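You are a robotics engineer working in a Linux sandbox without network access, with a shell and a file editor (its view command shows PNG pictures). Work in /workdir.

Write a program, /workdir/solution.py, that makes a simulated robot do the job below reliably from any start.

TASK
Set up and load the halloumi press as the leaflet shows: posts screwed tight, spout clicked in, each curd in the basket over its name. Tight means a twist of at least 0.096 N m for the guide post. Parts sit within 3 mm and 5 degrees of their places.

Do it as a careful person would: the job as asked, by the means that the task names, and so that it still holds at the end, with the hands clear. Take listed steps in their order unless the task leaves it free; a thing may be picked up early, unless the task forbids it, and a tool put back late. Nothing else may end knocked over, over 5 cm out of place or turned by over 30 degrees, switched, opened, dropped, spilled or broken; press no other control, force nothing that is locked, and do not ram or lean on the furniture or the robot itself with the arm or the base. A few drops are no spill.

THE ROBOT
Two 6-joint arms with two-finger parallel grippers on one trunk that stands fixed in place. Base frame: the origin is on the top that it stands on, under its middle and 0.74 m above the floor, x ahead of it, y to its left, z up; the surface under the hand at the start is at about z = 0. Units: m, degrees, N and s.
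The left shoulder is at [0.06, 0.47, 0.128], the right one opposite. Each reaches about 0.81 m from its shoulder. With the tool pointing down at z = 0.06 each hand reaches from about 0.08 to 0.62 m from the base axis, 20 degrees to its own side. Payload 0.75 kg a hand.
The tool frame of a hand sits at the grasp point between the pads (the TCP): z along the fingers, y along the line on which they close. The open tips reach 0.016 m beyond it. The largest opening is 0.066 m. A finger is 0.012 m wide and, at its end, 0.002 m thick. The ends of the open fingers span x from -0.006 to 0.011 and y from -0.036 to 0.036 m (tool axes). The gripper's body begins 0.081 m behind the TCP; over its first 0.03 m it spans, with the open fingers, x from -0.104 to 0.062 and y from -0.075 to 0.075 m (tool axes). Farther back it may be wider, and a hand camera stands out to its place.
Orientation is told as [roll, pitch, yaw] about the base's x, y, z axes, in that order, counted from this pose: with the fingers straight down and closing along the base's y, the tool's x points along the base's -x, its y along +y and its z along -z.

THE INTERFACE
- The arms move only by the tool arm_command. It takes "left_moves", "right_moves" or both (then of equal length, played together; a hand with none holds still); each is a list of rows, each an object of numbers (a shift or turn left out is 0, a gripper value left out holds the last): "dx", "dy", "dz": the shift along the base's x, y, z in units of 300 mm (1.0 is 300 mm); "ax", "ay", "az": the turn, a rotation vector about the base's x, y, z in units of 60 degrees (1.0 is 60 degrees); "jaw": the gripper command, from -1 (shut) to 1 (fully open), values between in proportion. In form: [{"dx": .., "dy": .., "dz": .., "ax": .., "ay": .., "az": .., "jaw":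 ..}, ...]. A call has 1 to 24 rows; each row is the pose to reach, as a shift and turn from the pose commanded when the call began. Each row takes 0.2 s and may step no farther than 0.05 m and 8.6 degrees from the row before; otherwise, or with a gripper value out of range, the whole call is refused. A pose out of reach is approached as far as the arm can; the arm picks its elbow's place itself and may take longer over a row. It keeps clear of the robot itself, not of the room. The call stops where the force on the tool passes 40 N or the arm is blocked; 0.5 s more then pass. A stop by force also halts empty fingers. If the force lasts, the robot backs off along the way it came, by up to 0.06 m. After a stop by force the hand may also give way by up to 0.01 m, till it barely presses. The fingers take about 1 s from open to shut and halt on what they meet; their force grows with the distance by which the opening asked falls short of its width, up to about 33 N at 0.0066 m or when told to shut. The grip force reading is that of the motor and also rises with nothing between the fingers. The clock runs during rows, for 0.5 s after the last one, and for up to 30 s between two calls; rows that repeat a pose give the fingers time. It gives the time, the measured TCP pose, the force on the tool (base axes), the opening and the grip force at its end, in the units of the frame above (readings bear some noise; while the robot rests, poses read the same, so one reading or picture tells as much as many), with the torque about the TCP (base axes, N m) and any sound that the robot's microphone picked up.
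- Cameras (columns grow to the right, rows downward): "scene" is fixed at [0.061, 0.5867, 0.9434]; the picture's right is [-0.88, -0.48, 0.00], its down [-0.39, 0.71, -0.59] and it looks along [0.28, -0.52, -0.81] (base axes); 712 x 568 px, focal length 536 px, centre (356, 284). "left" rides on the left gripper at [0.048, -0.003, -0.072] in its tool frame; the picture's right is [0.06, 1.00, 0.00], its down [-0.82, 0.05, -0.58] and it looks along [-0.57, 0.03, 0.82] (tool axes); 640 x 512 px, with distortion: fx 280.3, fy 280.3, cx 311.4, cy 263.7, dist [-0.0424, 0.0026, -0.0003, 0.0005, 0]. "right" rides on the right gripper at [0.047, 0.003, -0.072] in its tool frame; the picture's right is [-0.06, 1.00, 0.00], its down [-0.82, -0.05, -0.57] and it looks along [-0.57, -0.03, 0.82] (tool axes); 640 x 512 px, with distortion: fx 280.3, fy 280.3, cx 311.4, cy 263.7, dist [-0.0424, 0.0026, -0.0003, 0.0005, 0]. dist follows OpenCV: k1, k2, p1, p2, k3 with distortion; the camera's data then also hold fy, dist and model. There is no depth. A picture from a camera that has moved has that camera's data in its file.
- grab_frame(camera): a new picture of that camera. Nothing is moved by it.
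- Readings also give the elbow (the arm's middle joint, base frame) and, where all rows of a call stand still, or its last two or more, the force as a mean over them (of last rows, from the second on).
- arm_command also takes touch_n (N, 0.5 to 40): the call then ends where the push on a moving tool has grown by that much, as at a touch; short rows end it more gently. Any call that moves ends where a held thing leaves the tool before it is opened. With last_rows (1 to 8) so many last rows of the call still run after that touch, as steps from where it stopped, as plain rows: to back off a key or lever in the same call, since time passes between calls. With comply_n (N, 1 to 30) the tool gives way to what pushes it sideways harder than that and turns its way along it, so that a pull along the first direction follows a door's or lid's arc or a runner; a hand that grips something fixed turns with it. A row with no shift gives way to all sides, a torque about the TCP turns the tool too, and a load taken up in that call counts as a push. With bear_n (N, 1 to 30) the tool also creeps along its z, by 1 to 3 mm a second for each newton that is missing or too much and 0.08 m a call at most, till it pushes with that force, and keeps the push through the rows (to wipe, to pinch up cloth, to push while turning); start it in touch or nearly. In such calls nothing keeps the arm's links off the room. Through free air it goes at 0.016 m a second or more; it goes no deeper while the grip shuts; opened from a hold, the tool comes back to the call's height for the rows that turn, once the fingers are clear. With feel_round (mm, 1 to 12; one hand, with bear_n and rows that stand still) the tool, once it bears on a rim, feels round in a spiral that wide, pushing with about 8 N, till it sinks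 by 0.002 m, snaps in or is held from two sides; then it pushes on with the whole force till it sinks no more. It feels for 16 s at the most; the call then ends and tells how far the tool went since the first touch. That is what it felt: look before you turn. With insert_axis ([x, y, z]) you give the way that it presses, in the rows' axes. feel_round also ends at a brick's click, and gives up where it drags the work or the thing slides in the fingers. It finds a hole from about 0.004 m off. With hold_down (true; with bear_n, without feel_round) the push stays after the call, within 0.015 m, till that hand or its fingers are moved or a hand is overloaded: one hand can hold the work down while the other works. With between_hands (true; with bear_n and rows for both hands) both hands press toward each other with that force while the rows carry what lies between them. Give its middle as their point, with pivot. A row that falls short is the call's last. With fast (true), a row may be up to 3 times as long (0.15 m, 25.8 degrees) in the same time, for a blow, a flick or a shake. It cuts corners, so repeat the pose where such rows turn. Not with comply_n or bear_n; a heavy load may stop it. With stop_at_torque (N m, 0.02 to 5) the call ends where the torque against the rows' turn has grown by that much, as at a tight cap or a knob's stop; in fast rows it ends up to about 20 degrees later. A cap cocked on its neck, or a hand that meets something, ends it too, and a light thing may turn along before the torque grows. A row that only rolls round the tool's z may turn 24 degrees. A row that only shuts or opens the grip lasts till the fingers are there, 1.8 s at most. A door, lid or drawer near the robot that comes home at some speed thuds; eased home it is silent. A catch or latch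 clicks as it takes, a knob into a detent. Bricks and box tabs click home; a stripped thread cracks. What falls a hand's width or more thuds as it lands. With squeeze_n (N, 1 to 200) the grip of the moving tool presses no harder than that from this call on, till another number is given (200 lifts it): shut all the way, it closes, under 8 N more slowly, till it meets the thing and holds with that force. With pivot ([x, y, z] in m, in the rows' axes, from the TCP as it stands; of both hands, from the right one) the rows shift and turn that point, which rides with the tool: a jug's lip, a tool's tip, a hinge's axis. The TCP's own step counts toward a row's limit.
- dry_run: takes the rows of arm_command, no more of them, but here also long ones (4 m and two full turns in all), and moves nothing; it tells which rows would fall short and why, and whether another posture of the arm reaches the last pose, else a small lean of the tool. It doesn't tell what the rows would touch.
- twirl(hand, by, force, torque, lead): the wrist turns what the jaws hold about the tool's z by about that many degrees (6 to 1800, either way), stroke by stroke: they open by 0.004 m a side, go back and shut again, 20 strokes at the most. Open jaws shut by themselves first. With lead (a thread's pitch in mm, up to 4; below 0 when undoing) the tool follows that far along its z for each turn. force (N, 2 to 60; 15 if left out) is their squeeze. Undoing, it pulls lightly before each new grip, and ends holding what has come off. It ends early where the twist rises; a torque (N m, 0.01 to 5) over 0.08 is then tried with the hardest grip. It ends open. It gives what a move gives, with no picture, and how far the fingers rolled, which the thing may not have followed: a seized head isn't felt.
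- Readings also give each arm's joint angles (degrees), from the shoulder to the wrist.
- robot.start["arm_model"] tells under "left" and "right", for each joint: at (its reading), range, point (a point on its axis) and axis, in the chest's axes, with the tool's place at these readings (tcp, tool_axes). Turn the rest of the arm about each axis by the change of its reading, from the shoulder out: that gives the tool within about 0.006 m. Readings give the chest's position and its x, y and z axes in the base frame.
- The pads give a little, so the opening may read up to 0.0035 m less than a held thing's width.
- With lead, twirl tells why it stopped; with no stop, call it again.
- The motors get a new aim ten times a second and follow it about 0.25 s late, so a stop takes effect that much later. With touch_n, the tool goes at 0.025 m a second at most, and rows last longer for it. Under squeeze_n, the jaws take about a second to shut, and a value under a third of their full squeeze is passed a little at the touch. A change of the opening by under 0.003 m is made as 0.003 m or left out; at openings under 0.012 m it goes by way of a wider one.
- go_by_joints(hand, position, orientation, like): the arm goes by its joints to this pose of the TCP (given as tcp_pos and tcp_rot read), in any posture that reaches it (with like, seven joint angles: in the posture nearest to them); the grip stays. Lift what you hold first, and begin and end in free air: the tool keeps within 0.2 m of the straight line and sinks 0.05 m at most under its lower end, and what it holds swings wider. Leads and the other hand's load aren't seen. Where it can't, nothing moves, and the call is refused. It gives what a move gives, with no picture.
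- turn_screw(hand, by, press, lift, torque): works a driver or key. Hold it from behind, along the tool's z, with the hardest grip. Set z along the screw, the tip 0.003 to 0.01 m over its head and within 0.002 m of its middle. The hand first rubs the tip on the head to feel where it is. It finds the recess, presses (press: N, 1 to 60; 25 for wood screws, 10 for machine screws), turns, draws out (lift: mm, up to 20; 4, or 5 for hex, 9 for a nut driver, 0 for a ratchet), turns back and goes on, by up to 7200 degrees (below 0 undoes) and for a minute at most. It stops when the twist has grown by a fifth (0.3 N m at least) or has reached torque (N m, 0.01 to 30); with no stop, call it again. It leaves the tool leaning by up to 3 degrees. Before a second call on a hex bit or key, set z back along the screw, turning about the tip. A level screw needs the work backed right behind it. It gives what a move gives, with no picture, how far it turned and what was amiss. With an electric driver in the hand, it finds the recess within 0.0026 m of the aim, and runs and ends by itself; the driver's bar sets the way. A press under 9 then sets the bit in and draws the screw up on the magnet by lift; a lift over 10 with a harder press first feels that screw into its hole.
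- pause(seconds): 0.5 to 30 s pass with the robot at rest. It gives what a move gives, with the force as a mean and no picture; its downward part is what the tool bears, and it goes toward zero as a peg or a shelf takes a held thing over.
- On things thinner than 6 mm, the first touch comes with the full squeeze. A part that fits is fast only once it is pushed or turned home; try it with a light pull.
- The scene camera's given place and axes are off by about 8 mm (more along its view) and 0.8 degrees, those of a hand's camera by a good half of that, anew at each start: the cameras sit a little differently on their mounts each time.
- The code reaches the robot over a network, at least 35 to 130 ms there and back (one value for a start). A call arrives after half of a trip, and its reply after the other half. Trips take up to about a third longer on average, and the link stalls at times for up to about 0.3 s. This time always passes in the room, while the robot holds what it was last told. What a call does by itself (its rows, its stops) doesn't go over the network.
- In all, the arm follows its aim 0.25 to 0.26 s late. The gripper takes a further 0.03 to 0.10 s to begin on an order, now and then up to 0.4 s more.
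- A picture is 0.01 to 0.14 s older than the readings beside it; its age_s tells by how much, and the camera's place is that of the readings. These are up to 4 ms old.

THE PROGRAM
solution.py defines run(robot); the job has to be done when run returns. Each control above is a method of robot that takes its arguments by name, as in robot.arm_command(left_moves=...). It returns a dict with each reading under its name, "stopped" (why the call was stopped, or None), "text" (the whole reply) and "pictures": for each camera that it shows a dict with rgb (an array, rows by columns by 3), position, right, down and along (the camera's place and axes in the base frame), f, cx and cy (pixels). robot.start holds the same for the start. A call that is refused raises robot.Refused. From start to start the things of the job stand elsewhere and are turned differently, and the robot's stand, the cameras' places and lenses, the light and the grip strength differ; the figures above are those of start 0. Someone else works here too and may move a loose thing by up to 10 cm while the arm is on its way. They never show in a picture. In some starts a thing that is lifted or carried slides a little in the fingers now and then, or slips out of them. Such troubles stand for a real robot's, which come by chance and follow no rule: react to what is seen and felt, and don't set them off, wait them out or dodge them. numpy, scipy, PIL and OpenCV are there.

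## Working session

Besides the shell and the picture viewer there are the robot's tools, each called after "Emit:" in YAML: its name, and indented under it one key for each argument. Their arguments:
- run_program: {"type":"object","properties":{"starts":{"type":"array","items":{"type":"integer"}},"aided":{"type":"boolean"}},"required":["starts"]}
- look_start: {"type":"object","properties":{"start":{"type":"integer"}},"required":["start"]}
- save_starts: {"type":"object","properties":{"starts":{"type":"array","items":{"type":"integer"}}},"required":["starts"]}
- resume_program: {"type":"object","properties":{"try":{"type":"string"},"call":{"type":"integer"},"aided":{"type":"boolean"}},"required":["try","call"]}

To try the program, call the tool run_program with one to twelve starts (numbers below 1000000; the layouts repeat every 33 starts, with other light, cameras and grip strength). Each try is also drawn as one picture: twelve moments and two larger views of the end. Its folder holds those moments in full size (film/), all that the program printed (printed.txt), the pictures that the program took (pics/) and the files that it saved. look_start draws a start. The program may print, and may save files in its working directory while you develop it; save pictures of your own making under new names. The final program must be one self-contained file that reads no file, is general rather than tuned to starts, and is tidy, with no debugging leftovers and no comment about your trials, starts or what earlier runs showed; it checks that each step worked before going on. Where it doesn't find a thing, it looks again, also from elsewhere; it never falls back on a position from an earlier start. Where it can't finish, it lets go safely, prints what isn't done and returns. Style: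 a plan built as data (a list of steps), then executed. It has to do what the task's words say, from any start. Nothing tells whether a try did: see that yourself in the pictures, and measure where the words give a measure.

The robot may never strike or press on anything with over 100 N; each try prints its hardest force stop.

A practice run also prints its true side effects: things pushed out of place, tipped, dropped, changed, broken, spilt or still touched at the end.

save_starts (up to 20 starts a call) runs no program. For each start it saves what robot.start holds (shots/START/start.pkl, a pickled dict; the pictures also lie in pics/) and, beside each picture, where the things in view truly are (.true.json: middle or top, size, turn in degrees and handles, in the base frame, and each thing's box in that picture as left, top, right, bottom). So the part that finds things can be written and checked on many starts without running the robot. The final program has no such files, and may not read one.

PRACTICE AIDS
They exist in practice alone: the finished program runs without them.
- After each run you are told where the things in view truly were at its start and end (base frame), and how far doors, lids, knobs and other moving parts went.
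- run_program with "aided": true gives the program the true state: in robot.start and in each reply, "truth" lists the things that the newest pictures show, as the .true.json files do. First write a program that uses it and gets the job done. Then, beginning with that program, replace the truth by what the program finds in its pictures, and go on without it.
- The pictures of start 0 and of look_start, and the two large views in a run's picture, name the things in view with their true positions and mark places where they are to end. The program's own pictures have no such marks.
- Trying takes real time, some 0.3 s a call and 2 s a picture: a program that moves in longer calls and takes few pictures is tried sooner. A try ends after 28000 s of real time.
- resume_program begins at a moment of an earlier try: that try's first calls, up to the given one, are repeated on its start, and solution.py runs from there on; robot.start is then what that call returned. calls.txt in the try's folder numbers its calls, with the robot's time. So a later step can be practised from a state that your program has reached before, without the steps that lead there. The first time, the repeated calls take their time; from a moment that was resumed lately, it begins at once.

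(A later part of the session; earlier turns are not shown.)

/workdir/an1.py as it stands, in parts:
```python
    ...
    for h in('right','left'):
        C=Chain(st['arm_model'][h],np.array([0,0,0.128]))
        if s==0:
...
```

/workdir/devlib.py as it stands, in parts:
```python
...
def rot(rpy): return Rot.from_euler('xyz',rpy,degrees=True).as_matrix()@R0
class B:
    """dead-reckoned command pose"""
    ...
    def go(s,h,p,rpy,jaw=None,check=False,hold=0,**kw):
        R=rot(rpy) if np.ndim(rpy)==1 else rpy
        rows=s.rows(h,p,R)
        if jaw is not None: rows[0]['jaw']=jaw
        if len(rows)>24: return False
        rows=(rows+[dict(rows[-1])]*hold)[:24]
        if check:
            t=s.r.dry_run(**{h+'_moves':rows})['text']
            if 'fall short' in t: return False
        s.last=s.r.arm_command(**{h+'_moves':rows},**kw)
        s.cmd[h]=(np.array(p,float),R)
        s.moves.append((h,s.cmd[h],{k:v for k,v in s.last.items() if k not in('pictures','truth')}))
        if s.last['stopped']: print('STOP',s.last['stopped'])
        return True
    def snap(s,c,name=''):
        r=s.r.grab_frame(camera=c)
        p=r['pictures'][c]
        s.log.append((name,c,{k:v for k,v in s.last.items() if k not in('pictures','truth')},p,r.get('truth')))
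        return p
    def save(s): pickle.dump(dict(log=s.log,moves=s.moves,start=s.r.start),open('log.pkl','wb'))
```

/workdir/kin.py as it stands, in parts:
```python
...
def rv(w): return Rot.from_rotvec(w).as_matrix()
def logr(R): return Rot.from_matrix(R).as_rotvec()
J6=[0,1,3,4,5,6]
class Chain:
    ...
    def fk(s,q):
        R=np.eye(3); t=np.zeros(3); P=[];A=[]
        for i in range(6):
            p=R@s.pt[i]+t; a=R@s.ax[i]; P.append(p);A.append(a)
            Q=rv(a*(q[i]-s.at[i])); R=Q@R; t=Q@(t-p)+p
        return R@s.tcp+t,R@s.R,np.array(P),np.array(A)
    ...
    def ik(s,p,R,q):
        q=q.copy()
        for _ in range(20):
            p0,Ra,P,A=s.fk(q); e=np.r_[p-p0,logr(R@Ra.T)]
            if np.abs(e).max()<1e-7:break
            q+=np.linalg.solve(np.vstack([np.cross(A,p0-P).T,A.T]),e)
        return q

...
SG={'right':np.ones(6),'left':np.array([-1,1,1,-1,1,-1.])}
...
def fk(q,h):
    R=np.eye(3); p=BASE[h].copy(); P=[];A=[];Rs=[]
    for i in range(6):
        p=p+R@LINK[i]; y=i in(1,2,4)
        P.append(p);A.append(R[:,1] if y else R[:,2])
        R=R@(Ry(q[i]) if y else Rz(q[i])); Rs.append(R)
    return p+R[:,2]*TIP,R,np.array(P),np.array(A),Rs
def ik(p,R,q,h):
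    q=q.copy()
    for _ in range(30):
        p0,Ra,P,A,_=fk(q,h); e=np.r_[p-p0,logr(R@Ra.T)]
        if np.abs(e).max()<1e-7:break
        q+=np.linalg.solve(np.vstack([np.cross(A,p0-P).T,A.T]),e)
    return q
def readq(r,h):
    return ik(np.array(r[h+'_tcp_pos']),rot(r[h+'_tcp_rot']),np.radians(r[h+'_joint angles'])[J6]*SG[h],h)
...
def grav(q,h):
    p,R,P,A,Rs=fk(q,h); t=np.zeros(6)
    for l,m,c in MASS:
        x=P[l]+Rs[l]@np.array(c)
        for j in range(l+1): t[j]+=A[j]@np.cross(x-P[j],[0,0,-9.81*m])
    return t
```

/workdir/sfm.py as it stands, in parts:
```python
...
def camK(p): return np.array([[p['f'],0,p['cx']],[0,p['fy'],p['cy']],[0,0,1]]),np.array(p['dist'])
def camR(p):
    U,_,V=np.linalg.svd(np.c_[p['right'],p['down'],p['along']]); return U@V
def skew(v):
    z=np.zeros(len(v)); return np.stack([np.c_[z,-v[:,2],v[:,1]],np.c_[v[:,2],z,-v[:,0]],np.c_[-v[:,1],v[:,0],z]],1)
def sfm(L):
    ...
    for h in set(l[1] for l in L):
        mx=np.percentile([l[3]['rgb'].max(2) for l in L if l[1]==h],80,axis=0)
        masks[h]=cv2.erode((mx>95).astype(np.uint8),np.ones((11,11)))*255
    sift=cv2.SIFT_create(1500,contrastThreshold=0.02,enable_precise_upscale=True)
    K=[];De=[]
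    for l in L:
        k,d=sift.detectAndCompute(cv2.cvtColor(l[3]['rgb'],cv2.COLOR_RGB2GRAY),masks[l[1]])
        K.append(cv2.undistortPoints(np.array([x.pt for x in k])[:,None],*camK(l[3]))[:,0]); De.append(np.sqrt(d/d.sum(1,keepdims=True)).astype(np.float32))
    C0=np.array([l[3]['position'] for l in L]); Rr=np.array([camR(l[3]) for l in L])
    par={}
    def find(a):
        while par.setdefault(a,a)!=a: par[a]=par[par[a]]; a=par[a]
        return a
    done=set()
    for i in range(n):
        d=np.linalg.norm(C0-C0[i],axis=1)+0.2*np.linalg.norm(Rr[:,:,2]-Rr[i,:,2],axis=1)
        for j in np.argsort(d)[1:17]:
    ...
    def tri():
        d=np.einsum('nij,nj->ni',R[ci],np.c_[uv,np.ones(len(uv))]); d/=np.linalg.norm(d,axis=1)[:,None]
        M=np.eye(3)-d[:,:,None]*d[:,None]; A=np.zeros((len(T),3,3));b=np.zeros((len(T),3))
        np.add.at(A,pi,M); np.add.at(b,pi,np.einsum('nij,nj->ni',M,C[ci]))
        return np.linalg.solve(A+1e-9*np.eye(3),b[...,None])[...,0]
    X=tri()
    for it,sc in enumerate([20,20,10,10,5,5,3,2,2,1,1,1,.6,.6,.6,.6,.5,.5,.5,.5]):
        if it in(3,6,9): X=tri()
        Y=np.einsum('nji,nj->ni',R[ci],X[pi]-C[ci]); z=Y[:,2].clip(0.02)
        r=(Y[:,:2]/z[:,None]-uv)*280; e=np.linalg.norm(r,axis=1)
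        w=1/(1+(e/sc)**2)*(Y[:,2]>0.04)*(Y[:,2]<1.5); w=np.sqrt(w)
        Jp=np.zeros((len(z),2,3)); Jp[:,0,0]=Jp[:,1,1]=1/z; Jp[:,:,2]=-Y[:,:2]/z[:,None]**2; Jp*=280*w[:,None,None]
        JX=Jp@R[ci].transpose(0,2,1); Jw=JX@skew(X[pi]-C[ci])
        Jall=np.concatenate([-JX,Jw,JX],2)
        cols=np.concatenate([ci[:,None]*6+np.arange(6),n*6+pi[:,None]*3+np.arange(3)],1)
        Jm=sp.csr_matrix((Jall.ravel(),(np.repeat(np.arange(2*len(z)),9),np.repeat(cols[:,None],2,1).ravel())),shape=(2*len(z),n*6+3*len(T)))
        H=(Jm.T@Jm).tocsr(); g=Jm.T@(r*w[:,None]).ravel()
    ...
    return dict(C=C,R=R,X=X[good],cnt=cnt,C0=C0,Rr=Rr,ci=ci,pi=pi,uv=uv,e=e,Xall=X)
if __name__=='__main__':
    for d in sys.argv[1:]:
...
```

```bash
cd /workdir; cat > an3.py <<'EOF'
from kin import *
import pickle,sys
from scipy.optimize import least_squares
np.set_printoptions(precision=2,suppress=True,linewidth=170)
for s in range(3):
    D=pickle.load(open(f'runs/005_start{s}/log.pkl','rb')); S=pickle.load(open(f'runs/005_start{s}/sfm.pkl','rb'))
    L=[l for l in D['log'] if l[1]!='scene']; H=[l[1] for l in L]
    Q=np.array([readq(l[2],l[1]) for l in L]); G=np.array([grav(q,h) for q,h in zip(Q,H)]); dq=np.diff(Q,axis=0,prepend=Q[:1])
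    mt={}
    for h in('right','left'):
        I=[i for i in range(len(L)) if H[i]==h]
        F=[fk(Q[i],h) for i in I]
        t=np.array([f[1].T@(S['C0'][i]-f[0]) for f,i in zip(F,I)]); r=Rot.from_matrix([f[1].T@S['Rr'][i] for f,i in zip(F,I)])
        mt[h]=(t.mean(0),r.mean().as_matrix())
        if s==0: print(h,t.mean(0)*1e3,t.std(0)*1e3,mt[h][1].round(4).tolist(),np.degrees((r*r.mean().inv()).as_rotvec()).std(0))
    def model(x,mode):
        out=[]
        for i,h in enumerate(H):
            y=x[7:].reshape(2,-1)[int(h=='left')]
            q=Q[i]+np.radians(y[:6]+(y[12:18]*G[i] if mode>0 else 0)+(y[18:24]*np.sign(dq[i]) if mode>1 else 0)+(y[24:30]*np.tanh(G[i]/0.01) if mode>2 else 0))
            p,R,P,A,_=fk(q,h)
            c=p+R@(mt[h][0]+y[6:9]*1e-3); Rc=R@rv(np.radians(y[9:12]))@mt[h][1]
            W=rv(np.radians(x[3:6])); c2=(W@(S['C'][i]-[.35,0,.2]))*(1+x[6]/100)+[.35,0,.2]+x[:3]*1e-3
            out.append(np.r_[(c2-c)*1e3,np.degrees(logr(W@S['R'][i]@Rc.T))])
        return np.array(out)
    print('start',s,'raw',model(np.zeros(67),0).std(0))
    for mode in range(4):
        o=least_squares(lambda x:np.r_[(model(x,mode)*[1,1,1,4,4,4]).ravel(),x*0.05],np.zeros(67),loss='soft_l1',max_nfev=12)
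        r=model(o.x,mode)
        print(' mode',mode,'res',r.std(0),'gauge',o.x[:7])
        if mode>=1:
            for y in o.x[7:].reshape(2,-1): print('    off',y[:6],'mount',y[6:12],'k',y[12:18],*(['dq',y[18:24]] if mode>1 else []),*(['sg',y[24:30]] if mode>2 else []))
EOF
time python3 an3.py
```

```text
right [ 47.44   2.42 -70.87] [0.32 0.23 0.21] [[-0.0599, -0.8169, -0.5737], [0.9982, -0.0496, -0.0335], [-0.0011, -0.5747, 0.8184]] [0.04 0.05 0.03]
left [ 47.76  -2.82 -72.26] [0.21 0.27 0.19] [[0.0598, -0.8175, -0.5728], [0.9982, 0.0493, 0.0339], [0.0005, -0.5738, 0.819]] [0.05 0.04 0.03]
start 0 raw [2.96 2.49 2.17 1.08 0.97 1.91]
 mode 0 res [0.35 0.58 0.38 0.05 0.05 0.04] gauge [ 7.15  0.88  2.24  0.26 -1.2  -0.58 -0.24]
 mode 1 res [0.24 0.21 0.25 0.04 0.04 0.04] gauge [ 8.91  0.82  5.04  0.27 -1.3  -0.67 -0.29]
    off [-0.42  0.02 -0.11  0.89 -0.85 -0.74] mount [-4.9  -1.27 -0.36  0.36 -0.34  0.11] k [-0.   -0.   -0.1   0.16  0.05  1.48]
    off [-0.48 -0.04 -0.09  1.29 -1.59  2.77] mount [-0.74  2.62 -3.33 -0.18  0.06  0.6 ] k [-0.   -0.   -0.06  0.05 -0.13  0.07]
 mode 2 res [0.24 0.25 0.25 0.04 0.04 0.04] gauge [ 8.54  1.06  4.89  0.27 -1.3  -0.63 -0.29]
    off [-0.37  0.03 -0.1   0.89 -0.86 -0.73] mount [-4.88 -1.26 -0.29  0.36 -0.34  0.1 ] k [-0.   -0.   -0.1   0.16  0.05  1.33] dq [-0.  0.  0. -0. -0. -0.]
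    off [-0.47 -0.12  0.    1.29 -1.6   2.61] mount [-0.56  2.31 -3.13 -0.18  0.06  0.72] k [-0.    0.01 -0.08  0.11 -0.09 -0.32] dq [ 0.01 -0.01  0.    0.01 -0.   -0.  ]
 mode 3 res [0.24 0.21 0.25 0.04 0.04 0.04] gauge [ 8.9   0.86  5.07  0.27 -1.31 -0.67 -0.29]
    off [-0.42  0.06 -0.06  0.89 -0.86 -0.74] mount [-4.9  -1.27 -0.39  0.36 -0.34  0.11] k [-0.   -0.   -0.1   0.12 -0.1  -0.24] dq [-0.  0.  0.  0. -0. -0.] sg [ 0.   -0.02 -0.06  0.01  0.02  0.03]
    off [-0.48 -0.03 -0.05  1.28 -1.59  2.76] mount [-0.73  2.62 -3.29 -0.18  0.06  0.61] k [ 0.    0.   -0.06  0.15 -0.19 -1.54] dq [ 0.01 -0.01  0.    0.01 -0.   -0.01] sg [ 0.   -0.03 -0.05 -0.01  0.01  0.02]
start 1 raw [4.64 2.91 3.73 1.04 1.05 0.91]
 mode 0 res [0.58 0.47 0.4  0.06 0.08 0.04] gauge [-5.23 -2.33  1.24 -0.49  0.38 -1.04  0.23]
 mode 1 res [1.83 2.81 1.16 0.08 0.1  0.16] gauge [-0.01  0.45 -0.   -0.37  0.3  -0.51  0.42]
    off [ 0.07 -0.31 -0.14  0.81  0.16  1.31] mount [ 0.69  0.2  -0.28  0.2  -0.52  1.18] k [-0.   -0.03 -0.18  0.08  0.07  0.  ]
    off [ 1.18  0.12  0.1  -1.53 -0.16  0.58] mount [-0.88 -0.37  0.19 -0.53  0.42  0.93] k [ 0.   -0.01  0.15 -0.14 -0.03 -0.  ]
 mode 2 res [1.54 2.74 1.13 0.09 0.1  0.16] gauge [ 0.02  0.38 -0.01 -0.36  0.3  -0.57  0.46]
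    off [ 0.03 -0.36 -0.14  0.82  0.18  1.28] mount [ 0.63  0.26 -0.28  0.2  -0.53  1.09] k [-0.   -0.02 -0.17  0.07  0.05  0.  ] dq [ 0.17  0.03  0.04  0.02 -0.04  0.12]
    off [ 1.24  0.16  0.09 -1.52 -0.13  0.6 ] mount [-0.84 -0.46  0.17 -0.53  0.43  1.02] k [ 0.   -0.01  0.14 -0.1  -0.01 -0.  ] dq [-0.15  0.01  0.02  0.    0.03 -0.12]
 mode 3 res [1.5  2.71 1.11 0.1  0.11 0.15] gauge [ 0.01  0.36 -0.01 -0.38  0.3  -0.57  0.46]
    off [ 0.03 -0.26 -0.13  0.82  0.21  1.29] mount [ 0.62  0.28 -0.29  0.2  -0.57  1.09] k [ 0.   -0.01 -0.13  0.06  0.06 -0.  ] dq [ 0.16  0.02  0.04  0.03 -0.03  0.11] sg [ 0.   -0.16 -0.13  0.07  0.02  0.01]
    off [ 1.26  0.09  0.08 -1.53 -0.15  0.61] mount [-0.85 -0.46  0.18 -0.53  0.46  1.03] k [ 0.   -0.02  0.12 -0.06  0.01 -0.  ] dq [-0.15  0.01  0.01 -0.03  0.03 -0.12] sg [-0.    0.09  0.08 -0.08 -0.04 -0.08]
start 2 raw [2.5  2.1  4.75 0.37 1.17 0.79]
 mode 0 res [0.36 0.35 0.34 0.06 0.05 0.05] gauge [-0.8   6.93  3.23  0.78  0.23  0.72  1.3 ]
 mode 1 res [0.36 0.34 0.32 0.05 0.05 0.05] gauge [-0.86  7.    3.29  0.8   0.24  0.73  1.31]
    off [ 0.45  0.33  0.25 -0.88  0.02 -0.47] mount [-0.86  0.91  1.32 -0.05 -0.79 -1.27] k [ 0.   -0.01 -0.12 -0.09  0.16 -0.13]
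    off [ 0.59  0.17 -0.19 -1.14  1.12  0.09] mount [  8.62  -0.13 -12.08  -0.14   0.21  -0.23] k [ 0.    0.01 -0.05  0.06 -0.06  3.58]
 mode 2 res [0.35 0.34 0.3  0.05 0.05 0.05] gauge [-0.86  6.99  3.31  0.8   0.24  0.73  1.29]
    off [ 0.45  0.31  0.19 -0.88  0.   -0.47] mount [-0.89  0.9   1.26 -0.05 -0.79 -1.26] k [-0.   -0.   -0.1  -0.16  0.23 -0.58] dq [ 0.01 -0.01  0.   -0.01  0.02 -0.01]
    off [ 0.59  0.19 -0.05 -1.14  1.11  0.09] mount [  8.63  -0.13 -12.13  -0.14   0.21  -0.23] k [ 0.    0.   -0.09  0.01 -0.13  3.41] dq [-0.01 -0.   -0.02 -0.01 -0.01 -0.02]
 mode 3 res [0.35 0.34 0.31 0.05 0.05 0.05] gauge [-0.87  7.02  3.4   0.8   0.24  0.72  1.3 ]
    off [ 0.45  0.16  0.09 -0.88  0.01 -0.46] mount [-0.89  0.92  1.21 -0.05 -0.78 -1.26] k [-0.   -0.   -0.1  -0.12  0.24 -6.13] dq [ 0.01 -0.01  0.   -0.01  0.02 -0.01] sg [-0.    0.16  0.09 -0.01 -0.    0.09]
    off [ 0.59  0.24 -0.05 -1.13  1.12  0.09] mount [  8.64  -0.12 -12.17  -0.14   0.21  -0.23] k [ 0.    0.01 -0.07 -0.03 -0.14  1.43] dq [-0.01 -0.   -0.02 -0.01 -0.02 -0.02] sg [-0.   -0.07 -0.05  0.01 -0.01  0.03]
real	1m24.935s
user	1m37.552s
sys	0m0.166s
```

```bash
cd /workdir; cat > an4.py <<'EOF'
# direct BA with kinematic model, using tracks from sfm.pkl
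from kin import *
from sfm import camR,skew
import pickle,sys
import scipy.sparse as sp
np.set_printoptions(precision=2,suppress=True,linewidth=170)
def given_mount(st,h):
    m=st['arm_model'][h]; q=np.radians(m['at'])[J6]*SG[h]; p,R,*_=fk(q,h); pic=st['pictures'][h]
    return R.T@(pic['position']-p),R.T@camR(pic)
NP=18
def campose(q,h,y,M):
    g=grav(q,h)
    p,R,P,A,_=fk(q+y[:6]+y[12:18]*g,h); c=p+R@(M[0]+y[6:9]); Rc=R@rv(y[9:12])@M[1]
    Jq=np.vstack([np.cross(A,c-P).T,A.T]); Jm=np.zeros((6,6)); Jm[:3,:3]=R; Jm[3:,3:]=R
    return c,Rc,np.hstack([Jq,Jm,Jq*g])
def solve(D,S,use=None,sag=1e-2,plane=True,slack=(2e-4,5e-4),k0=np.zeros(6)):
    L=[l for l in D['log'] if l[1]!='scene']; H=[l[1] for l in L]; n=len(L)
    M={h:given_mount(D['start'],h) for h in('right','left')}
    Q=[]
    for l in L:
        h=l[1]; R=camR(l[3])@M[h][1].T; Q.append(ik(l[3]['position']-R@M[h][0],R,readq(l[2],h),h))
    k=S['e']<1.0
    if use is not None: k&=np.isin(S['ci'],use)
    k&=np.bincount(S['pi'][k],minlength=S['pi'].max()+1)[S['pi']]>=2
    ci=S['ci'][k];u,pi=np.unique(S['pi'][k],return_inverse=True);uv=S['uv'][k];X=S['Xall'][u].copy()
    x=np.zeros(2*NP+6*n); x[12:18]=x[NP+12:NP+18]=k0; x0=x.copy()
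    pw=1/np.r_[np.tile(np.r_[[.02]*6,[.006]*3,[.008]*3,[sag]*6],2),np.tile(np.repeat(slack,3),n)]**2
    for it,sc in enumerate([30,20,10,5,2,1,.6,.5,.5,.5,.5,.5]):
        C=np.zeros((n,3));R=np.zeros((n,3,3));B=np.zeros((6*n,len(x)))
        for i,h in enumerate(H):
            a=NP*int(h=='left'); c,Rc,Jc=campose(Q[i],h,x[a:a+NP],M[h]); s=x[2*NP+6*i:][:6]
            C[i]=c+s[:3];R[i]=rv(s[3:])@Rc;B[6*i:6*i+6,a:a+NP]=Jc;B[6*i:6*i+6,2*NP+6*i:2*NP+6*i+6]=np.eye(6)
        Y=np.einsum('nji,nj->ni',R[ci],X[pi]-C[ci]); z=Y[:,2].clip(0.02)
        r=(Y[:,:2]/z[:,None]-uv)*280; e=np.linalg.norm(r,axis=1)
        w=np.sqrt(1/(1+(e/sc)**2)*(Y[:,2]>0.04)*(Y[:,2]<1.5))/max(sc*.6,0.3)
        Jp=np.zeros((len(z),2,3)); Jp[:,0,0]=Jp[:,1,1]=1/z; Jp[:,:,2]=-Y[:,:2]/z[:,None]**2; Jp*=280*w[:,None,None]
        JX=Jp@R[ci].transpose(0,2,1); Jw=JX@skew(X[pi]-C[ci])
        cols=np.concatenate([ci[:,None]*6+np.arange(6),n*6+pi[:,None]*3+np.arange(3)],1)
        Jm=sp.csr_matrix((np.concatenate([-JX,Jw,JX],2).ravel(),(np.repeat(np.arange(2*len(z)),9),np.repeat(cols[:,None],2,1).ravel())),shape=(2*len(z),n*6+3*len(X)))
        Hs=(Jm.T@Jm).tocsr(); g=Jm.T@(r*w[:,None]).ravel()
        Bk=np.zeros((len(X),3,3)); np.add.at(Bk,pi,JX.transpose(0,2,1)@JX)
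        if plane and it>7:
            wp=(np.abs(X[:,2])<0.004)/(1+(X[:,2]/0.001)**2)/0.001**2; Bk[:,2,2]+=wp; g[n*6+2::3]+=wp*X[:,2]
        Bi=sp.bsr_matrix((np.linalg.inv(Bk+np.eye(3)*100),np.arange(len(X)),np.arange(len(X)+1))).tocsr()
        Hcp=Hs[:n*6,n*6:];W=Hcp@Bi
        A=B.T@(Hs[:n*6,:n*6].toarray()-(W@Hcp.T).toarray())@B+np.diag(pw)
        dx=-np.linalg.solve(A,B.T@(g[:n*6]-W@g[n*6:])+pw*(x-x0)); x+=dx
        X-=(Bi@(g[n*6:]+Hcp.T@(B@dx))).reshape(-1,3)
    return dict(x=x,X=X,C=C,R=R,e=e,M=M,Q=Q,H=H,cov=np.linalg.inv(A),nobs=np.bincount(pi))
if __name__=='__main__':
  for s in range(3):
    D=pickle.load(open(f'runs/005_start{s}/log.pkl','rb')); S=pickle.load(open(f'runs/005_start{s}/sfm.pkl','rb'))
    for sag,plane in((1e-2,False),(1e-7,False)):
        o=solve(D,S,sag=sag,plane=plane); x=o['x']; sd=np.sqrt(np.diag(o['cov']))
        sl=x[2*NP:].reshape(-1,6); X=o['X'][o['nobs']>=5]; t=X[np.abs(X[:,2])<0.003]
        print(s,'sag',sag,'err',np.median(o['e']).round(3),'slack',sl[:,:3].std(0)*1e3,np.degrees(sl[:,3:].std(0))*100,'table',len(t),np.linalg.lstsq(np.c_[t[:,:2]-[.35,0],np.ones(len(t))],t[:,2]*1e3,rcond=None)[0])
        for a,h in((0,'right'),(NP,'left')):
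            y=x[a:a+NP]; print('   ',np.degrees(y[:6]),y[6:9]*1e3,np.degrees(y[9:12]),np.degrees(y[12:])*100,'+-',np.degrees(sd[a+13:a+17])*100,'given',o['M'][h][0]*1e3)
        if sag>1e-3: pickle.dump(o,open(f'runs/005_start{s}/cal.pkl','wb'))
EOF
time python3 an4.py
```

```text
0 sag 0.01 err 0.221 slack [0.14 0.14 0.14] [1.4  1.38 1.8 ] table 75 [-0.92  0.57  1.14]
    [-0.38  0.04 -0.47  0.87 -0.85 -0.55] [-4.88 -1.83 -0.18] [ 0.3  -0.31 -0.08] [ 0.   -0.37 -0.43 -4.98 -6.85 36.69] +- [0.24 5.07 5.37 8.22] given [ 47.01   2.52 -71.01]
    [-0.48  0.03 -0.49  1.31 -1.65  2.88] [-0.52  2.36 -3.76] [-0.15  0.13  0.45] [  0.     0.09   4.52   1.93 -13.79 -59.38] +- [0.22 3.86 5.91 6.92] given [ 47.67  -2.68 -72.27]
0 sag 1e-07 err 0.22 slack [0.14 0.14 0.14] [1.47 1.43 1.86] table 78 [-1.09  0.56  1.05]
    [-0.38  0.01 -0.46  0.87 -0.86 -0.55] [-4.89 -1.85 -0.08] [ 0.3  -0.32 -0.08] [ 0. -0. -0. -0. -0.  0.] +- [0. 0. 0. 0.] given [ 47.01   2.52 -71.01]
    [-0.48  0.03 -0.34  1.31 -1.65  2.88] [-0.53  2.35 -3.57] [-0.14  0.13  0.45] [ 0.  0.  0.  0. -0. -0.] +- [0. 0. 0. 0.] given [ 47.67  -2.68 -72.27]
1 sag 0.01 err 0.229 slack [0.16 0.15 0.14] [1.46 1.64 1.89] table 55 [-2.06  1.15  1.26]
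    [-0.12 -0.42  0.37  0.83 -0.71  2.34] [ 7.39  6.22 -9.82] [ 0.19 -0.41  0.35] [  0.    -0.19  -2.85 -14.69 -15.47  24.29] +- [0.23 4.35 5.76 7.51] given [ 47.17   2.25 -70.57]
    [ 0.77 -0.28  0.13 -1.72  0.76  1.34] [-3.35 -2.78  2.85] [-0.48  0.49  0.23] [  0.     0.07  -1.69 -16.66  -9.22 -15.22] +- [0.25 5.18 5.25 8.99] given [ 47.31  -2.68 -72.22]
1 sag 1e-07 err 0.229 slack [0.16 0.15 0.14] [1.65 1.68 1.94] table 62 [0.52 1.03 1.  ]
    [-0.13 -0.42  0.29  0.83 -0.73  2.34] [ 7.28  6.2  -9.41] [ 0.18 -0.42  0.35] [ 0. -0. -0. -0. -0.  0.] +- [0. 0. 0. 0.] given [ 47.17   2.25 -70.57]
    [ 0.78 -0.26  0.07 -1.73  0.76  1.35] [-3.44 -2.76  3.31] [-0.47  0.48  0.23] [ 0.  0. -0. -0. -0. -0.] +- [0. 0. 0. 0.] given [ 47.31  -2.68 -72.22]
2 sag 0.01 err 0.217 slack [0.15 0.14 0.17] [1.93 1.61 1.77] table 115 [-1.06 -0.38  0.35]
    [ 0.35  0.34 -0.18 -0.81  0.05 -1.49] [-1.15  2.07  1.25] [-0.03 -0.73 -0.25] [  0.    -0.21  -0.34 -21.84 -14.58 -22.01] +- [0.23 3.92 5.09 7.93] given [ 47.59   3.22 -71.24]
    [ 0.57  0.24 -0.28 -1.13  1.01 -0.13] [  8.21  -0.17 -11.89] [-0.19  0.19 -0.02] [ 0.    0.27 -0.39 12.58  0.18 32.45] +- [0.23 4.54 5.43 7.35] given [ 45.38  -3.15 -69.17]
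2 sag 1e-07 err 0.217 slack [0.15 0.14 0.17] [2.19 1.85 1.79] table 121 [0.01 0.06 0.49]
    [ 0.34  0.32 -0.19 -0.81  0.07 -1.49] [-1.2   2.06  1.55] [-0.03 -0.76 -0.25] [ 0. -0. -0. -0. -0. -0.] +- [0. 0. 0. 0.] given [ 47.59   3.22 -71.24]
    [ 0.56  0.28 -0.3  -1.12  0.98 -0.13] [  8.18  -0.16 -11.83] [-0.19  0.21 -0.02] [ 0.  0. -0.  0. -0.  0.] +- [0. 0. 0. 0.] given [ 45.38  -3.15 -69.17]
real	0m11.104s
user	0m18.428s
sys	0m0.523s
```

```bash
cd /workdir; cat > geo.py <<'EOF'
from kin import *
from sfm import camR,camK
from an4 import campose,NP,given_mount
import pickle,cv2
class Cam:
    def __init__(s,l,cal):
        h=l[1]; M=cal['M'][h]; R=camR(l[3])@M[1].T; q=ik(l[3]['position']-R@M[0],R,readq(l[2],h),h)
        y=cal['x'][NP*int(h=='left'):][:NP]
        s.C,s.R,_=campose(q,h,y,M); s.K,s.d=camK(l[3]); s.rgb=l[3]['rgb']; s.name=l[0]; s.h=h; s.rd=l[2]
        s.tp,s.tR,*_=fk(q+y[:6],h)
    def proj(s,X):
        Y=(np.atleast_2d(X)-s.C)@s.R
        return cv2.projectPoints(Y.astype(float),np.zeros(3),np.zeros(3),s.K,s.d)[0][:,0]
    def ray(s,uv):
        n=cv2.undistortPoints(np.array(uv,float).reshape(-1,1,2),s.K,s.d)[:,0]
        return np.c_[n,np.ones(len(n))]@s.R.T
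    def plane(s,uv,z):
        d=s.ray(uv); return s.C+d*((z-s.C[2])/d[:,2])[:,None]
    def ortho(s,o,ex,ey,w,hh,res):
        u,v=np.meshgrid((np.arange(int(w/res))+.5)*res-w/2,(np.arange(int(hh/res))+.5)*res-hh/2)
        X=np.array(o)+u[...,None]*np.array(ex)+v[...,None]*np.array(ey)
        m=s.proj(X.reshape(-1,3)).reshape(*u.shape,2).astype(np.float32)
        return cv2.remap(s.rgb,m[...,0],m[...,1],cv2.INTER_CUBIC)[...,::-1].copy()
def tri(obs):
    A=np.zeros((3,3));b=np.zeros(3)
    for c,uv in obs:
        d=c.ray(uv)[0]; d/=np.linalg.norm(d); M=np.eye(3)-np.outer(d,d); A+=M;b+=M@c.C
    return np.linalg.solve(A,b)
def load(run,calrun):
    cal=pickle.load(open(calrun+'/cal.pkl','rb')); D=pickle.load(open(run+'/log.pkl','rb'))
    return [Cam(l,cal) for l in D['log'] if l[1]!='scene']
EOF
python3 -c "
from geo import *
D=pickle.load(open('runs/004_start0/log.pkl','rb')); cal=pickle.load(open('runs/005_start0/cal.pkl','rb'))
cs={}
for n,rd,r in D:
    h=list(r['pictures'])[0]
    if h!='scene': cs[n]=Cam((n,h,rd,r['pictures'][h]),cal)
f=lambda x,y:(639-x,511-y)
print('spout',cs['l1'].plane([f(1020-640,1362-1024),f(1074-640,1374-1024)],0.005))
print('post1',cs['r1'].plane([f(1607-1280,885-512),f(1722-1280,852-512)],0.011))
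print('post2',cs['r1'].plane([f(1620-1280,687-512),f(1695-1280,713-512)],0.011))
print('weight',cs['r1'].plane([f(1524-1280,859-512),f(1646-1280,770-512)],0.03))
print('stud',cs['stud'].plane([f(976-640,817-512)],0.096))
print('leaflet',cs['stud'].plane([f(976-640,712-512)],0.0))
X=cal['X'][cal['nobs']>=5]; L=X[(X[:,0]>.5)&(X[:,0]<.75)&(X[:,2]>.01)&(abs(X[:,1]+.05)<.22)]
print(len(L),np.percentile(L,[0,1,50,99,100],axis=0),np.linalg.lstsq(np.c_[L[:,1:],np.ones(len(L))],L[:,0],rcond=None)[0]); print(np.percentile(X[X[:,0]>.78],[5,50,95],axis=0))
"
```

```text
spout [[0.2  0.09 0.01]
 [0.18 0.04 0.01]]
post1 [[ 0.36 -0.45  0.01]
 [ 0.38 -0.57  0.01]]
post2 [[ 0.63 -0.49  0.01]
 [ 0.57 -0.59  0.01]]
weight [[ 0.38 -0.38  0.03]
 [ 0.47 -0.5   0.03]]
stud [[ 0.43 -0.2   0.1 ]]
leaflet [[ 0.58 -0.22 -0.  ]]
820 [[ 0.54 -0.22  0.01]
 [ 0.56 -0.2   0.02]
 [ 0.63 -0.03  0.12]
 [ 0.69  0.16  0.24]
 [ 0.7   0.17  0.26]] [-0.06  0.58  0.55]
[[ 0.84 -1.67 -0.06]
 [ 0.86 -0.37  0.1 ]
 [ 0.87  1.02  0.34]]
```

```bash
cd /workdir; cat > solution.py <<'EOF'
import sys; sys.path.insert(0,'/workdir')
from devlib import *
def run(robot):
    b=B(robot)
    for h in b.cmd: b.cmd[h]=(b.cmd[h][0]+[0,0,0.008],b.cmd[h][1])
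    def look(h,name,X,yaw,pitch,d):
        R=rot([0,pitch,yaw]); c=np.array([0.048,0,-0.072]); v=np.array([-0.36,0,0.93])
        p=np.array(X)-R@(c+v*d)
        up=b.cmd[h][0].copy(); 
        if b.go(h,p,R,check=True,hold=1): b.snap(h,name)
        else: print('no',name,yaw,pitch)
    def via(h,p): b.go(h,p,[0,0,0])
    via('right',[0.3,-0.45,0.25])
    for j in(1,0.5,0,-0.5,-1,1):
        for h in('left','right'):
            b.go(h,*b.cmd[h],jaw=j,hold=5); b.snap(h,'jaw%s'%j)
    via('left',[0.2,0.1,0.2])
    for yaw,pitch in((0,20),(-50,0),(-110,10),(-110,-25),(-50,-25),(0,-20),(60,10)): look('left','spout',[0.19,0.065,0.005],yaw,pitch,0.16)
    via('left',[0.25,0.25,0.2])
    for yaw,pitch in((0,20),(-50,-10),(-90,-30)): look('left','basket',[0.28,0.264,0.02],yaw,pitch,0.17)
    for yaw,pitch in((0,20),(-50,-10),(30,-40)): look('left','follower',[0.433,0.327,0.015],yaw,pitch,0.16)
    via('left',[0.25,0.2,0.2])
    for yaw,pitch in((0,20),(-50,-10),(-90,0)): look('left','beam',[0.243,0.11,0.015],yaw,pitch,0.19)
    via('left',[0.3,0.2,0.22])
    for yaw,pitch in((0,0),(-50,-10),(-60,-40)): look('left','studL',[0.425,0.11,0.09],yaw,pitch,0.16)
    via('left',[0.3,0.4,0.25])
    for yaw,pitch in((0,20),(50,-10),(-40,-30)): look('right','post',[0.37,-0.5,0.01],yaw,pitch,0.2)
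    for yaw,pitch in((0,10),(50,-10),(0,-40)): look('right','weight',[0.46,-0.502,0.02],yaw,pitch,0.17)
    via('right',[0.3,-0.45,0.2])
    for yaw,pitch in((0,20),(-50,-10),(-20,-35)): look('right','cup',[0.281,-0.529,0.03],yaw,pitch,0.17)
    for yaw,pitch in((0,20),(50,-10),(30,-40)): look('right','curd',[0.272,-0.384,0.03],yaw,pitch,0.17)
    via('right',[0.3,-0.2,0.22])
    for yaw,pitch in((0,10),(40,10),(60,-20),(0,-20),(0,-40)): look('right','cradle',[0.36,-0.047,0.075],yaw,pitch,0.16)
    via('right',[0.3,-0.2,0.22])
    for yaw,pitch in((0,0),(50,-10),(60,-40)): look('right','studR',[0.425,-0.205,0.09],yaw,pitch,0.16)
    p=np.array([0.42,-0.15,0.2]); R=rot([0,-25,45])
    b.go('right',p,R)
    def show(t): print(t,((np.array(b.last['right_tcp_pos'])-p)*1e3).round(1),b.last['right_tcp_rot'],b.last['right_wrist_force'])
    show('arr')
    for k in range(3): b.last=robot.pause(seconds=1); show('pause')
    for ax in range(3):
        for s in (1,2,3,4,6,8,7,6,5,4,2,0,-2,0):
            b.go('right',p+np.eye(3)[ax]*s*1e-3,R); show((ax,s))
    b.save()
EOF
```

```text
(no output)
```

Emit:
run_program:
  starts: [0]

```text
start 0: the program ran to its end; ended at 180 s after 196 calls; force stops 0; side effects: none; picture: runs/006_start0/film.png
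truly, at the start (base frame, m): draining board middle [0.38, -0.047, 0.048], turned -90.0 degrees; whey cup middle [0.281, -0.529, 0.023], turned 87.0 degrees; rush basket middle [0.28, 0.264, 0.018], turned 64.0 degrees; plain curd middle [0.272, -0.384, 0.022], turned 71.0 degrees; curd follower middle [0.547, 0.263, 0.015], turned 32.0 degrees; rush basket middle [0.165, 0.239, 0.018], turned 116.0 degrees; mint curd middle [0.156, -0.302, 0.022], turned -140.0 degrees; curd follower middle [0.433, 0.327, 0.015], turned -145.0 degrees; rush basket middle [0.187, 0.356, 0.018], turned -160.0 degrees; plain curd middle [0.711, -0.398, 0.022], turned -105.0 degrees; curd follower middle [0.644, 0.276, 0.015], turned -104.0 degrees; rush basket middle [0.43, 0.202, 0.018], turned 147.0 degrees; chilli curd middle [0.462, -0.403, 0.022], turned -178.0 degrees; curd follower middle [0.567, 0.356, 0.015], turned -12.0 degrees; press beam middle [0.238, -0.02, 0.028], turned -92.0 degrees; press weight middle [0.46, -0.502, 0.015], turned 145.0 degrees
truly, at the end (base frame, m): draining board middle [0.38, -0.047, 0.048], turned -90.0 degrees; whey cup middle [0.281, -0.529, 0.023], turned 87.0 degrees; rush basket middle [0.28, 0.264, 0.018], turned 64.0 degrees; plain curd middle [0.272, -0.384, 0.022], turned 71.0 degrees; curd follower middle [0.547, 0.263, 0.015], turned 32.0 degrees; rush basket middle [0.165, 0.239, 0.018], turned 116.0 degrees; mint curd middle [0.156, -0.302, 0.022], turned -140.0 degrees; curd follower middle [0.512, 0.361, 0.015], turned -145.0 degrees; rush basket middle [0.187, 0.356, 0.018], turned -160.0 degrees; plain curd middle [0.711, -0.398, 0.022], turned -105.0 degrees; curd follower middle [0.644, 0.276, 0.015], turned -104.0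 degrees; rush basket middle [0.43, 0.202, 0.018], turned 147.0 degrees; curd follower middle [0.567, 0.356, 0.015], turned -12.0 degrees; press beam middle [0.238, -0.02, 0.028], turned -92.0 degrees; press weight middle [0.46, -0.502, 0.015], turned 145.0 degrees; press weight middle [0.372, -0.381, 0.015], turned -141.0 degrees
(0, 4) [ -1.   -1.4 -10. ] [-0.1, -23.6, 45.7] [-7.4, -4.6, -2.4]
(0, 6) [  1.1  -1.  -10.7] [-0.1, -23.6, 45.6] [-7.7, -6.5, -3.1]
(0, 8) [  2.5  -1.2 -10.6] [-0.1, -23.6, 45.6] [-7.2, -4.8, -3.0]
(0, 7) [  2.7  -1.1 -10.5] [-0.1, -23.6, 45.6] [-7.3, -4.3, -3.0]
(0, 6) [  2.8  -1.1 -10.4] [-0.1, -23.6, 45.6] [-5.4, -3.4, -1.8]
(0, 5) [  2.9  -1.1 -10.3] [-0.1, -23.6, 45.6] [-2.8, -2.4, -1.8]
(0, 4) [  2.9  -1.1 -10.3] [-0.1, -23.6, 45.6] [1.2, 0.9, 1.2]
(0, 2) [  3.   -1.2 -10.3] [-0.2, -23.6, 45.6] [5.3, 4.5, 2.2]
(0, 0) [  2.2  -2.2 -12.5] [-0.2, -23.3, 45.6] [7.4, 4.9, 2.4]
(0, -2) [  0.2  -1.4 -14. ] [-0.2, -23.2, 45.6] [8.3, 6.0, 1.4]
(0, 0) [  0.1  -1.4 -13.9] [-0.2, -23.2, 45.6] [3.3, 2.9, 0.3]
(1, 1) [  0.1  -1.4 -13.9] [-0.2, -23.2, 45.6] [3.7, 2.2, -0.6]
(1, 2) [  0.1  -1.4 -13.8] [-0.2, -23.2, 45.6] [-0.4, -0.1, -1.8]
(1, 3) [ -0.5  -0.7 -13.7] [-0.2, -23.2, 45.5] [0.0, -1.2, -1.7]
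(1, 4) [ -0.8  -0.2 -13.5] [-0.2, -23.2, 45.5] [-3.1, -4.3, -3.1]
(1, 6) [ -1.2   1.4 -12. ] [-0.2, -23.4, 45.5] [-4.9, -5.1, -4.1]
(1, 8) [ -2.3   3.2 -11. ] [-0.2, -23.5, 45.5] [-6.6, -6.6, -2.9]
(1, 7) [ -2.2   3.4 -10.9] [-0.2, -23.5, 45.6] [-5.4, -5.1, -2.8]
(1, 6) [ -2.2   3.5 -10.8] [-0.2, -23.6, 45.6] [-3.0, -2.4, -1.5]
(1, 5) [ -2.1   3.5 -10.7] [-0.2, -23.6, 45.6] [-2.7, -1.8, -1.0]
(1, 4) [ -2.2   3.6 -10.7] [-0.2, -23.6, 45.5] [0.5, 0.3, -0.3]
(1, 2) [ -2.2   3.8 -11. ] [-0.1, -23.6, 45.6] [4.1, 4.2, 3.2]
(1, 0) [ -1.7   2.1 -12.4] [-0.1, -23.4, 45.6] [5.5, 6.1, 1.7]
(1, -2) [ -0.9  -0.3 -14.3] [-0.1, -23.2, 45.6] [6.9, 7.2, 1.6]
(1, 0) [ -1.   -0.4 -14.5] [-0.1, -23.2, 45.6] [0.7, 1.8, -0.5]
(2, 1) [ -1.3  -0.7 -14.6] [0.0, -23.1, 45.6] [0.4, 0.7, -3.2]
(2, 2) [ -1.6  -1.2 -14.8] [0.0, -22.9, 45.6] [1.0, 0.7, -3.1]
(2, 3) [ -1.6  -1.2 -14.6] [0.0, -22.9, 45.6] [-0.1, -0.1, -2.6]
(2, 4) [ -2.3  -1.9 -14.5] [0.0, -22.7, 45.6] [-1.5, -1.1, -5.0]
(2, 6) [ -2.5  -1.8 -13.5] [0.0, -22.6, 45.6] [-0.9, -0.6, -4.7]
(2, 8) [ -2.2  -1.4 -10.5] [0.0, -22.6, 45.6] [-1.6, -0.8, -5.0]
(2, 7) [ -2.2  -1.4 -10.2] [0.0, -22.6, 45.6] [0.5, 1.5, -2.3]
(2, 6) [-1.6 -1.1 -9.7] [0.0, -22.9, 45.6] [1.2, 2.6, -1.2]
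(2, 5) [-1.2 -0.8 -9.4] [-0.1, -23.0, 45.6] [4.5, 4.1, 0.6]
(2, 4) [-0.6 -0.5 -9.2] [-0.1, -23.2, 45.6] [3.4, 2.9, -0.4]
(2, 2) [ 0.   0.1 -9.6] [-0.1, -23.5, 45.6] [5.2, 4.7, 1.3]
(2, 0) [ 0.4  0.5 -9.6] [-0.1, -23.7, 45.6] [5.4, 3.8, 2.4]
(2, -2) [ -0.2   0.  -12. ] [-0.1, -23.7, 45.6] [3.7, 4.7, 1.9]
(2, 0) [ -0.5  -0.2 -12.3] [-0.1, -23.6, 45.6] [0.3, -0.4, -0.2]
```

```bash
cd /workdir; grep -v '^(' runs/006_start0/printed.txt | head -30; cat > an5.py <<'EOF'
from kin import *
import pickle
np.set_printoptions(precision=2,suppress=True,linewidth=170)
D=pickle.load(open('runs/006_start0/log.pkl','rb')); h='right'
M=[(c,readq(r,h),r) for hh,c,r in D['moves'] if hh==h][-43:]
q0=M[0][1]
for c,q,r in M:
    qc=ik(c[0]+[0,0,-.001],c[1],q,h); p,R,P,A,_=fk(q,h); J=np.vstack([np.cross(A,p-P).T,A.T])
    print(np.degrees(q-q0),np.degrees(qc-q),J.T@np.r_[r[h+'_wrist_force'],r[h+'_moment']])
print(grav(q,h))
EOF
python3 an5.py
```

```text
arr [ -4.1  -3.7 -11.2] [0.0, -23.7, 45.7] [-5.7, -4.6, -2.3]
pause [ -3.3  -3.8 -10.7] [-0.2, -23.6, 45.7] [-5.8, -6.0, -2.8]
pause [ -3.2  -3.6 -10.5] [-0.2, -23.6, 45.7] [-5.6, -4.6, -2.5]
pause [ -3.   -3.4 -10.2] [-0.2, -23.6, 45.7] [-5.0, -4.4, -2.0]
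[0. 0. 0. 0. 0. 0.] [ 0.11  0.03 -1.65 -0.29  0.29  0.95] [ 0.21  0.62  2.51 -0.    1.5  -0.04]
[ 0.09  0.42 -0.64 -0.3   0.39  0.25] [-0.06 -0.25 -1.2   0.06 -0.05  0.6 ] [ 0.45  0.86  2.88  0.07  1.64 -0.05]
[ 0.09  0.47 -0.71 -0.29  0.32  0.24] [-0.16 -0.15 -1.33  0.09  0.08  0.49] [ 0.25  0.71  2.99  0.02  1.77 -0.06]
[ 0.04  0.7  -1.1  -0.27  0.48  0.19] [-0.21 -0.24 -1.13  0.12 -0.03  0.43] [0.22 1.59 3.38 0.03 1.71 0.02]
[ 0.01  0.74 -1.26 -0.15  0.6   0.11] [-0.27 -0.13 -1.17  0.04 -0.1   0.41] [0.66 0.54 2.77 0.2  1.69 0.04]
[-0.12  1.11 -1.62 -0.13  0.6   0.07] [-0.33 -0.21 -1.2   0.11  0.01  0.24] [0.02 0.73 3.3  0.   1.94 0.08]
[-0.27  1.28 -1.87 -0.06  0.68 -0.1 ] [-0.36 -0.09 -1.33  0.13  0.03  0.2 ] [0.46 0.81 2.96 0.11 1.7  0.07]
[-0.28  1.32 -1.94 -0.06  0.72 -0.11] [-0.26 -0.28 -1.07  0.08 -0.05  0.32] [0.71 0.84 2.91 0.19 1.67 0.03]
[-0.29  1.34 -1.98 -0.06  0.74 -0.12] [-0.16 -0.44 -0.83  0.03 -0.13  0.43] [0.42 0.39 2.01 0.13 1.21 0.05]
[-0.3   1.35 -2.01 -0.05  0.76 -0.13] [-0.06 -0.59 -0.6  -0.01 -0.21  0.55] [-0.03  0.57  1.43  0.02  0.74  0.05]
[-0.3   1.35 -2.01 -0.05  0.76 -0.13] [ 0.04 -0.74 -0.41 -0.06 -0.26  0.65] [-0.09 -0.37 -0.68  0.   -0.26  0.03]
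[-0.27  1.34 -2.01 -0.18  0.75 -0.03] [ 0.19 -1.02 -0.02 -0.02 -0.36  0.77] [ 0.   -0.55 -2.31  0.02 -1.37 -0.05]
[-0.29  1.33 -1.65 -0.2   0.7  -0.06] [ 0.4  -1.3   0.   -0.09 -0.41  1.01] [-0.47 -0.52 -2.79 -0.17 -1.69 -0.1 ]
[-0.01  1.25 -1.27 -0.33  0.5   0.26] [ 0.32 -1.5   0.   -0.05 -0.31  0.91] [-0.38  0.03 -2.75 -0.13 -1.87 -0.08]
[-0.01  1.23 -1.27 -0.34  0.51  0.27] [ 0.12 -1.2  -0.38  0.04 -0.22  0.68] [ 0.04  0.11 -1.12 -0.02 -0.83 -0.06]
[-0.01  1.23 -1.27 -0.34  0.51  0.27] [ 0.23 -1.07 -0.55 -0.01 -0.18  0.81] [-0.33  0.65 -0.63 -0.14 -0.62 -0.06]
[-0.01  1.23 -1.28 -0.34  0.53  0.27] [ 0.34 -0.94 -0.7  -0.06 -0.16  0.94] [ 0.15  0.85  0.77  0.02  0.22 -0.05]
[ 0.15  1.22 -1.3  -0.45  0.54  0.56] [ 0.29 -0.81 -0.86 -0.   -0.13  0.78] [-0.33  0.75  0.8  -0.16  0.26 -0.08]
[ 0.23  1.23 -1.35 -0.49  0.58  0.66] [ 0.32 -0.7  -0.97 -0.02 -0.13  0.81] [-0.47  1.08  2.23 -0.25  1.08 -0.08]
[ 0.43  1.22 -1.57 -0.57  0.61  0.89] [ 0.33 -0.44 -1.09 -0.05 -0.08  0.83] [-0.17  1.42  3.01 -0.15  1.48 -0.09]
[ 0.72  1.21 -1.72 -0.7   0.66  1.23] [ 0.25 -0.17 -1.29 -0.03 -0.05  0.74] [-0.13  0.76  3.13 -0.11  1.87 -0.09]
[ 0.71  1.24 -1.79 -0.65  0.7   1.11] [ 0.15 -0.33 -1.04 -0.02 -0.13  0.74] [-0.06  0.84  2.67 -0.09  1.52 -0.03]
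[ 0.72  1.2  -1.72 -0.64  0.57  1.11] [ 0.04 -0.41 -0.94  0.02 -0.04  0.61] [ 0.1   0.49  1.43 -0.    0.82 -0.  ]
[ 0.71  1.21 -1.75 -0.64  0.59  1.1 ] [-0.06 -0.55 -0.74  0.07 -0.11  0.49] [ 0.25  0.3   1.11  0.04  0.68 -0.03]
[ 0.75  1.21 -1.75 -0.71  0.59  1.26] [-0.2  -0.67 -0.57  0.19 -0.14  0.2 ] [-0.05  0.23  0.04 -0.11 -0.03 -0.03]
[ 0.7   1.25 -1.74 -0.52  0.56  1.03] [-0.37 -0.96 -0.24  0.12 -0.19  0.18] [ 0.12 -1.05 -2.39  0.07 -1.19  0.04]
[ 0.48  1.26 -1.54 -0.43  0.55  0.77] [-0.37 -1.22 -0.11  0.14 -0.26  0.18] [ 0.32 -0.21 -2.37  0.19 -1.51  0.09]
[ 0.16  1.24 -1.2  -0.29  0.44  0.39] [-0.26 -1.45 -0.12  0.11 -0.23  0.3 ] [ 0.32 -0.05 -2.73  0.19 -1.81  0.06]
[ 0.16  1.22 -1.14 -0.29  0.4   0.39] [-0.04 -1.19 -0.51 -0.   -0.11  0.56] [ 0.44  0.25 -0.29  0.15 -0.36 -0.02]
[ 0.11  1.2  -1.12 -0.16  0.51  0.27] [ 0.01 -1.19 -0.69 -0.13 -0.03  0.69] [ 0.12  1.45  0.9   0.05 -0.01  0.01]
[ 0.09  1.22 -1.15 -0.18  0.73  0.26] [ 0.03 -1.23 -0.82 -0.12 -0.07  0.7 ] [-0.03  1.49  0.81 -0.01 -0.05 -0.03]
[ 0.09  1.21 -1.19 -0.18  0.76  0.27] [ 0.03 -1.25 -0.95 -0.13  0.08  0.71] [-0.03  1.18  0.95  0.    0.17  0.03]
[ 0.08  1.13 -1.15 -0.2   1.01  0.28] [ 0.03 -1.19 -1.14 -0.11  0.02  0.71] [0.07 2.18 2.19 0.05 0.62 0.03]
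[ 0.12  1.15 -1.39 -0.23  1.33  0.33] [-0.   -1.25 -1.24 -0.09  0.07  0.67] [0.03 2.09 1.9  0.05 0.46 0.05]
[ 0.13  1.16 -1.98 -0.25  1.91  0.37] [-0.02 -1.3  -0.98 -0.07 -0.14  0.64] [0.21 2.15 2.12 0.08 0.56 0.02]
[ 0.13  1.15 -2.03 -0.25  1.97  0.37] [-0.02 -1.27 -0.76 -0.07 -0.38  0.63] [ 0.43  1.25  0.62  0.16 -0.   -0.03]
[ 0.1   1.09 -1.96 -0.2   1.67  0.32] [ 0.02 -1.19 -0.66 -0.11 -0.27  0.68] [ 0.54  0.86 -0.02  0.21 -0.26  0.02]
[ 0.14  1.11 -2.03 -0.33  1.59  0.42] [-0.02 -1.19 -0.43  0.01 -0.38  0.57] [ 0.07  0.21 -1.48  0.05 -1.05 -0.03]
[ 0.11  1.12 -2.02 -0.29  1.38  0.37] [ 0.01 -1.17 -0.28 -0.02 -0.35  0.61] [-0.03  0.6  -0.72  0.04 -0.66  0.01]
[ 0.11  1.12 -1.86 -0.25  0.93  0.35] [ 0.01 -1.13 -0.11 -0.05 -0.27  0.62] [ 0.02 -0.06 -1.94  0.05 -1.26  0.02]
[ 0.1   1.11 -1.8  -0.23  0.67  0.33] [ 0.01 -1.08  0.15 -0.06 -0.38  0.62] [-0.36 -0.6  -2.24 -0.05 -1.25  0.02]
[ 0.11  1.03 -1.23 -0.22  0.18  0.31] [ 0.01 -0.95 -0.1  -0.07 -0.26  0.62] [ 0.51 -0.45 -1.94  0.23 -1.11  0.01]
[ 0.12  1.03 -1.19 -0.23  0.25  0.33] [-0.   -0.99 -0.46 -0.06  0.04  0.62] [-0.25 -0.01 -0.02 -0.04 -0.08  0.02]
[ 0.    5.63  3.73 -0.03  0.35 -0.  ]
```

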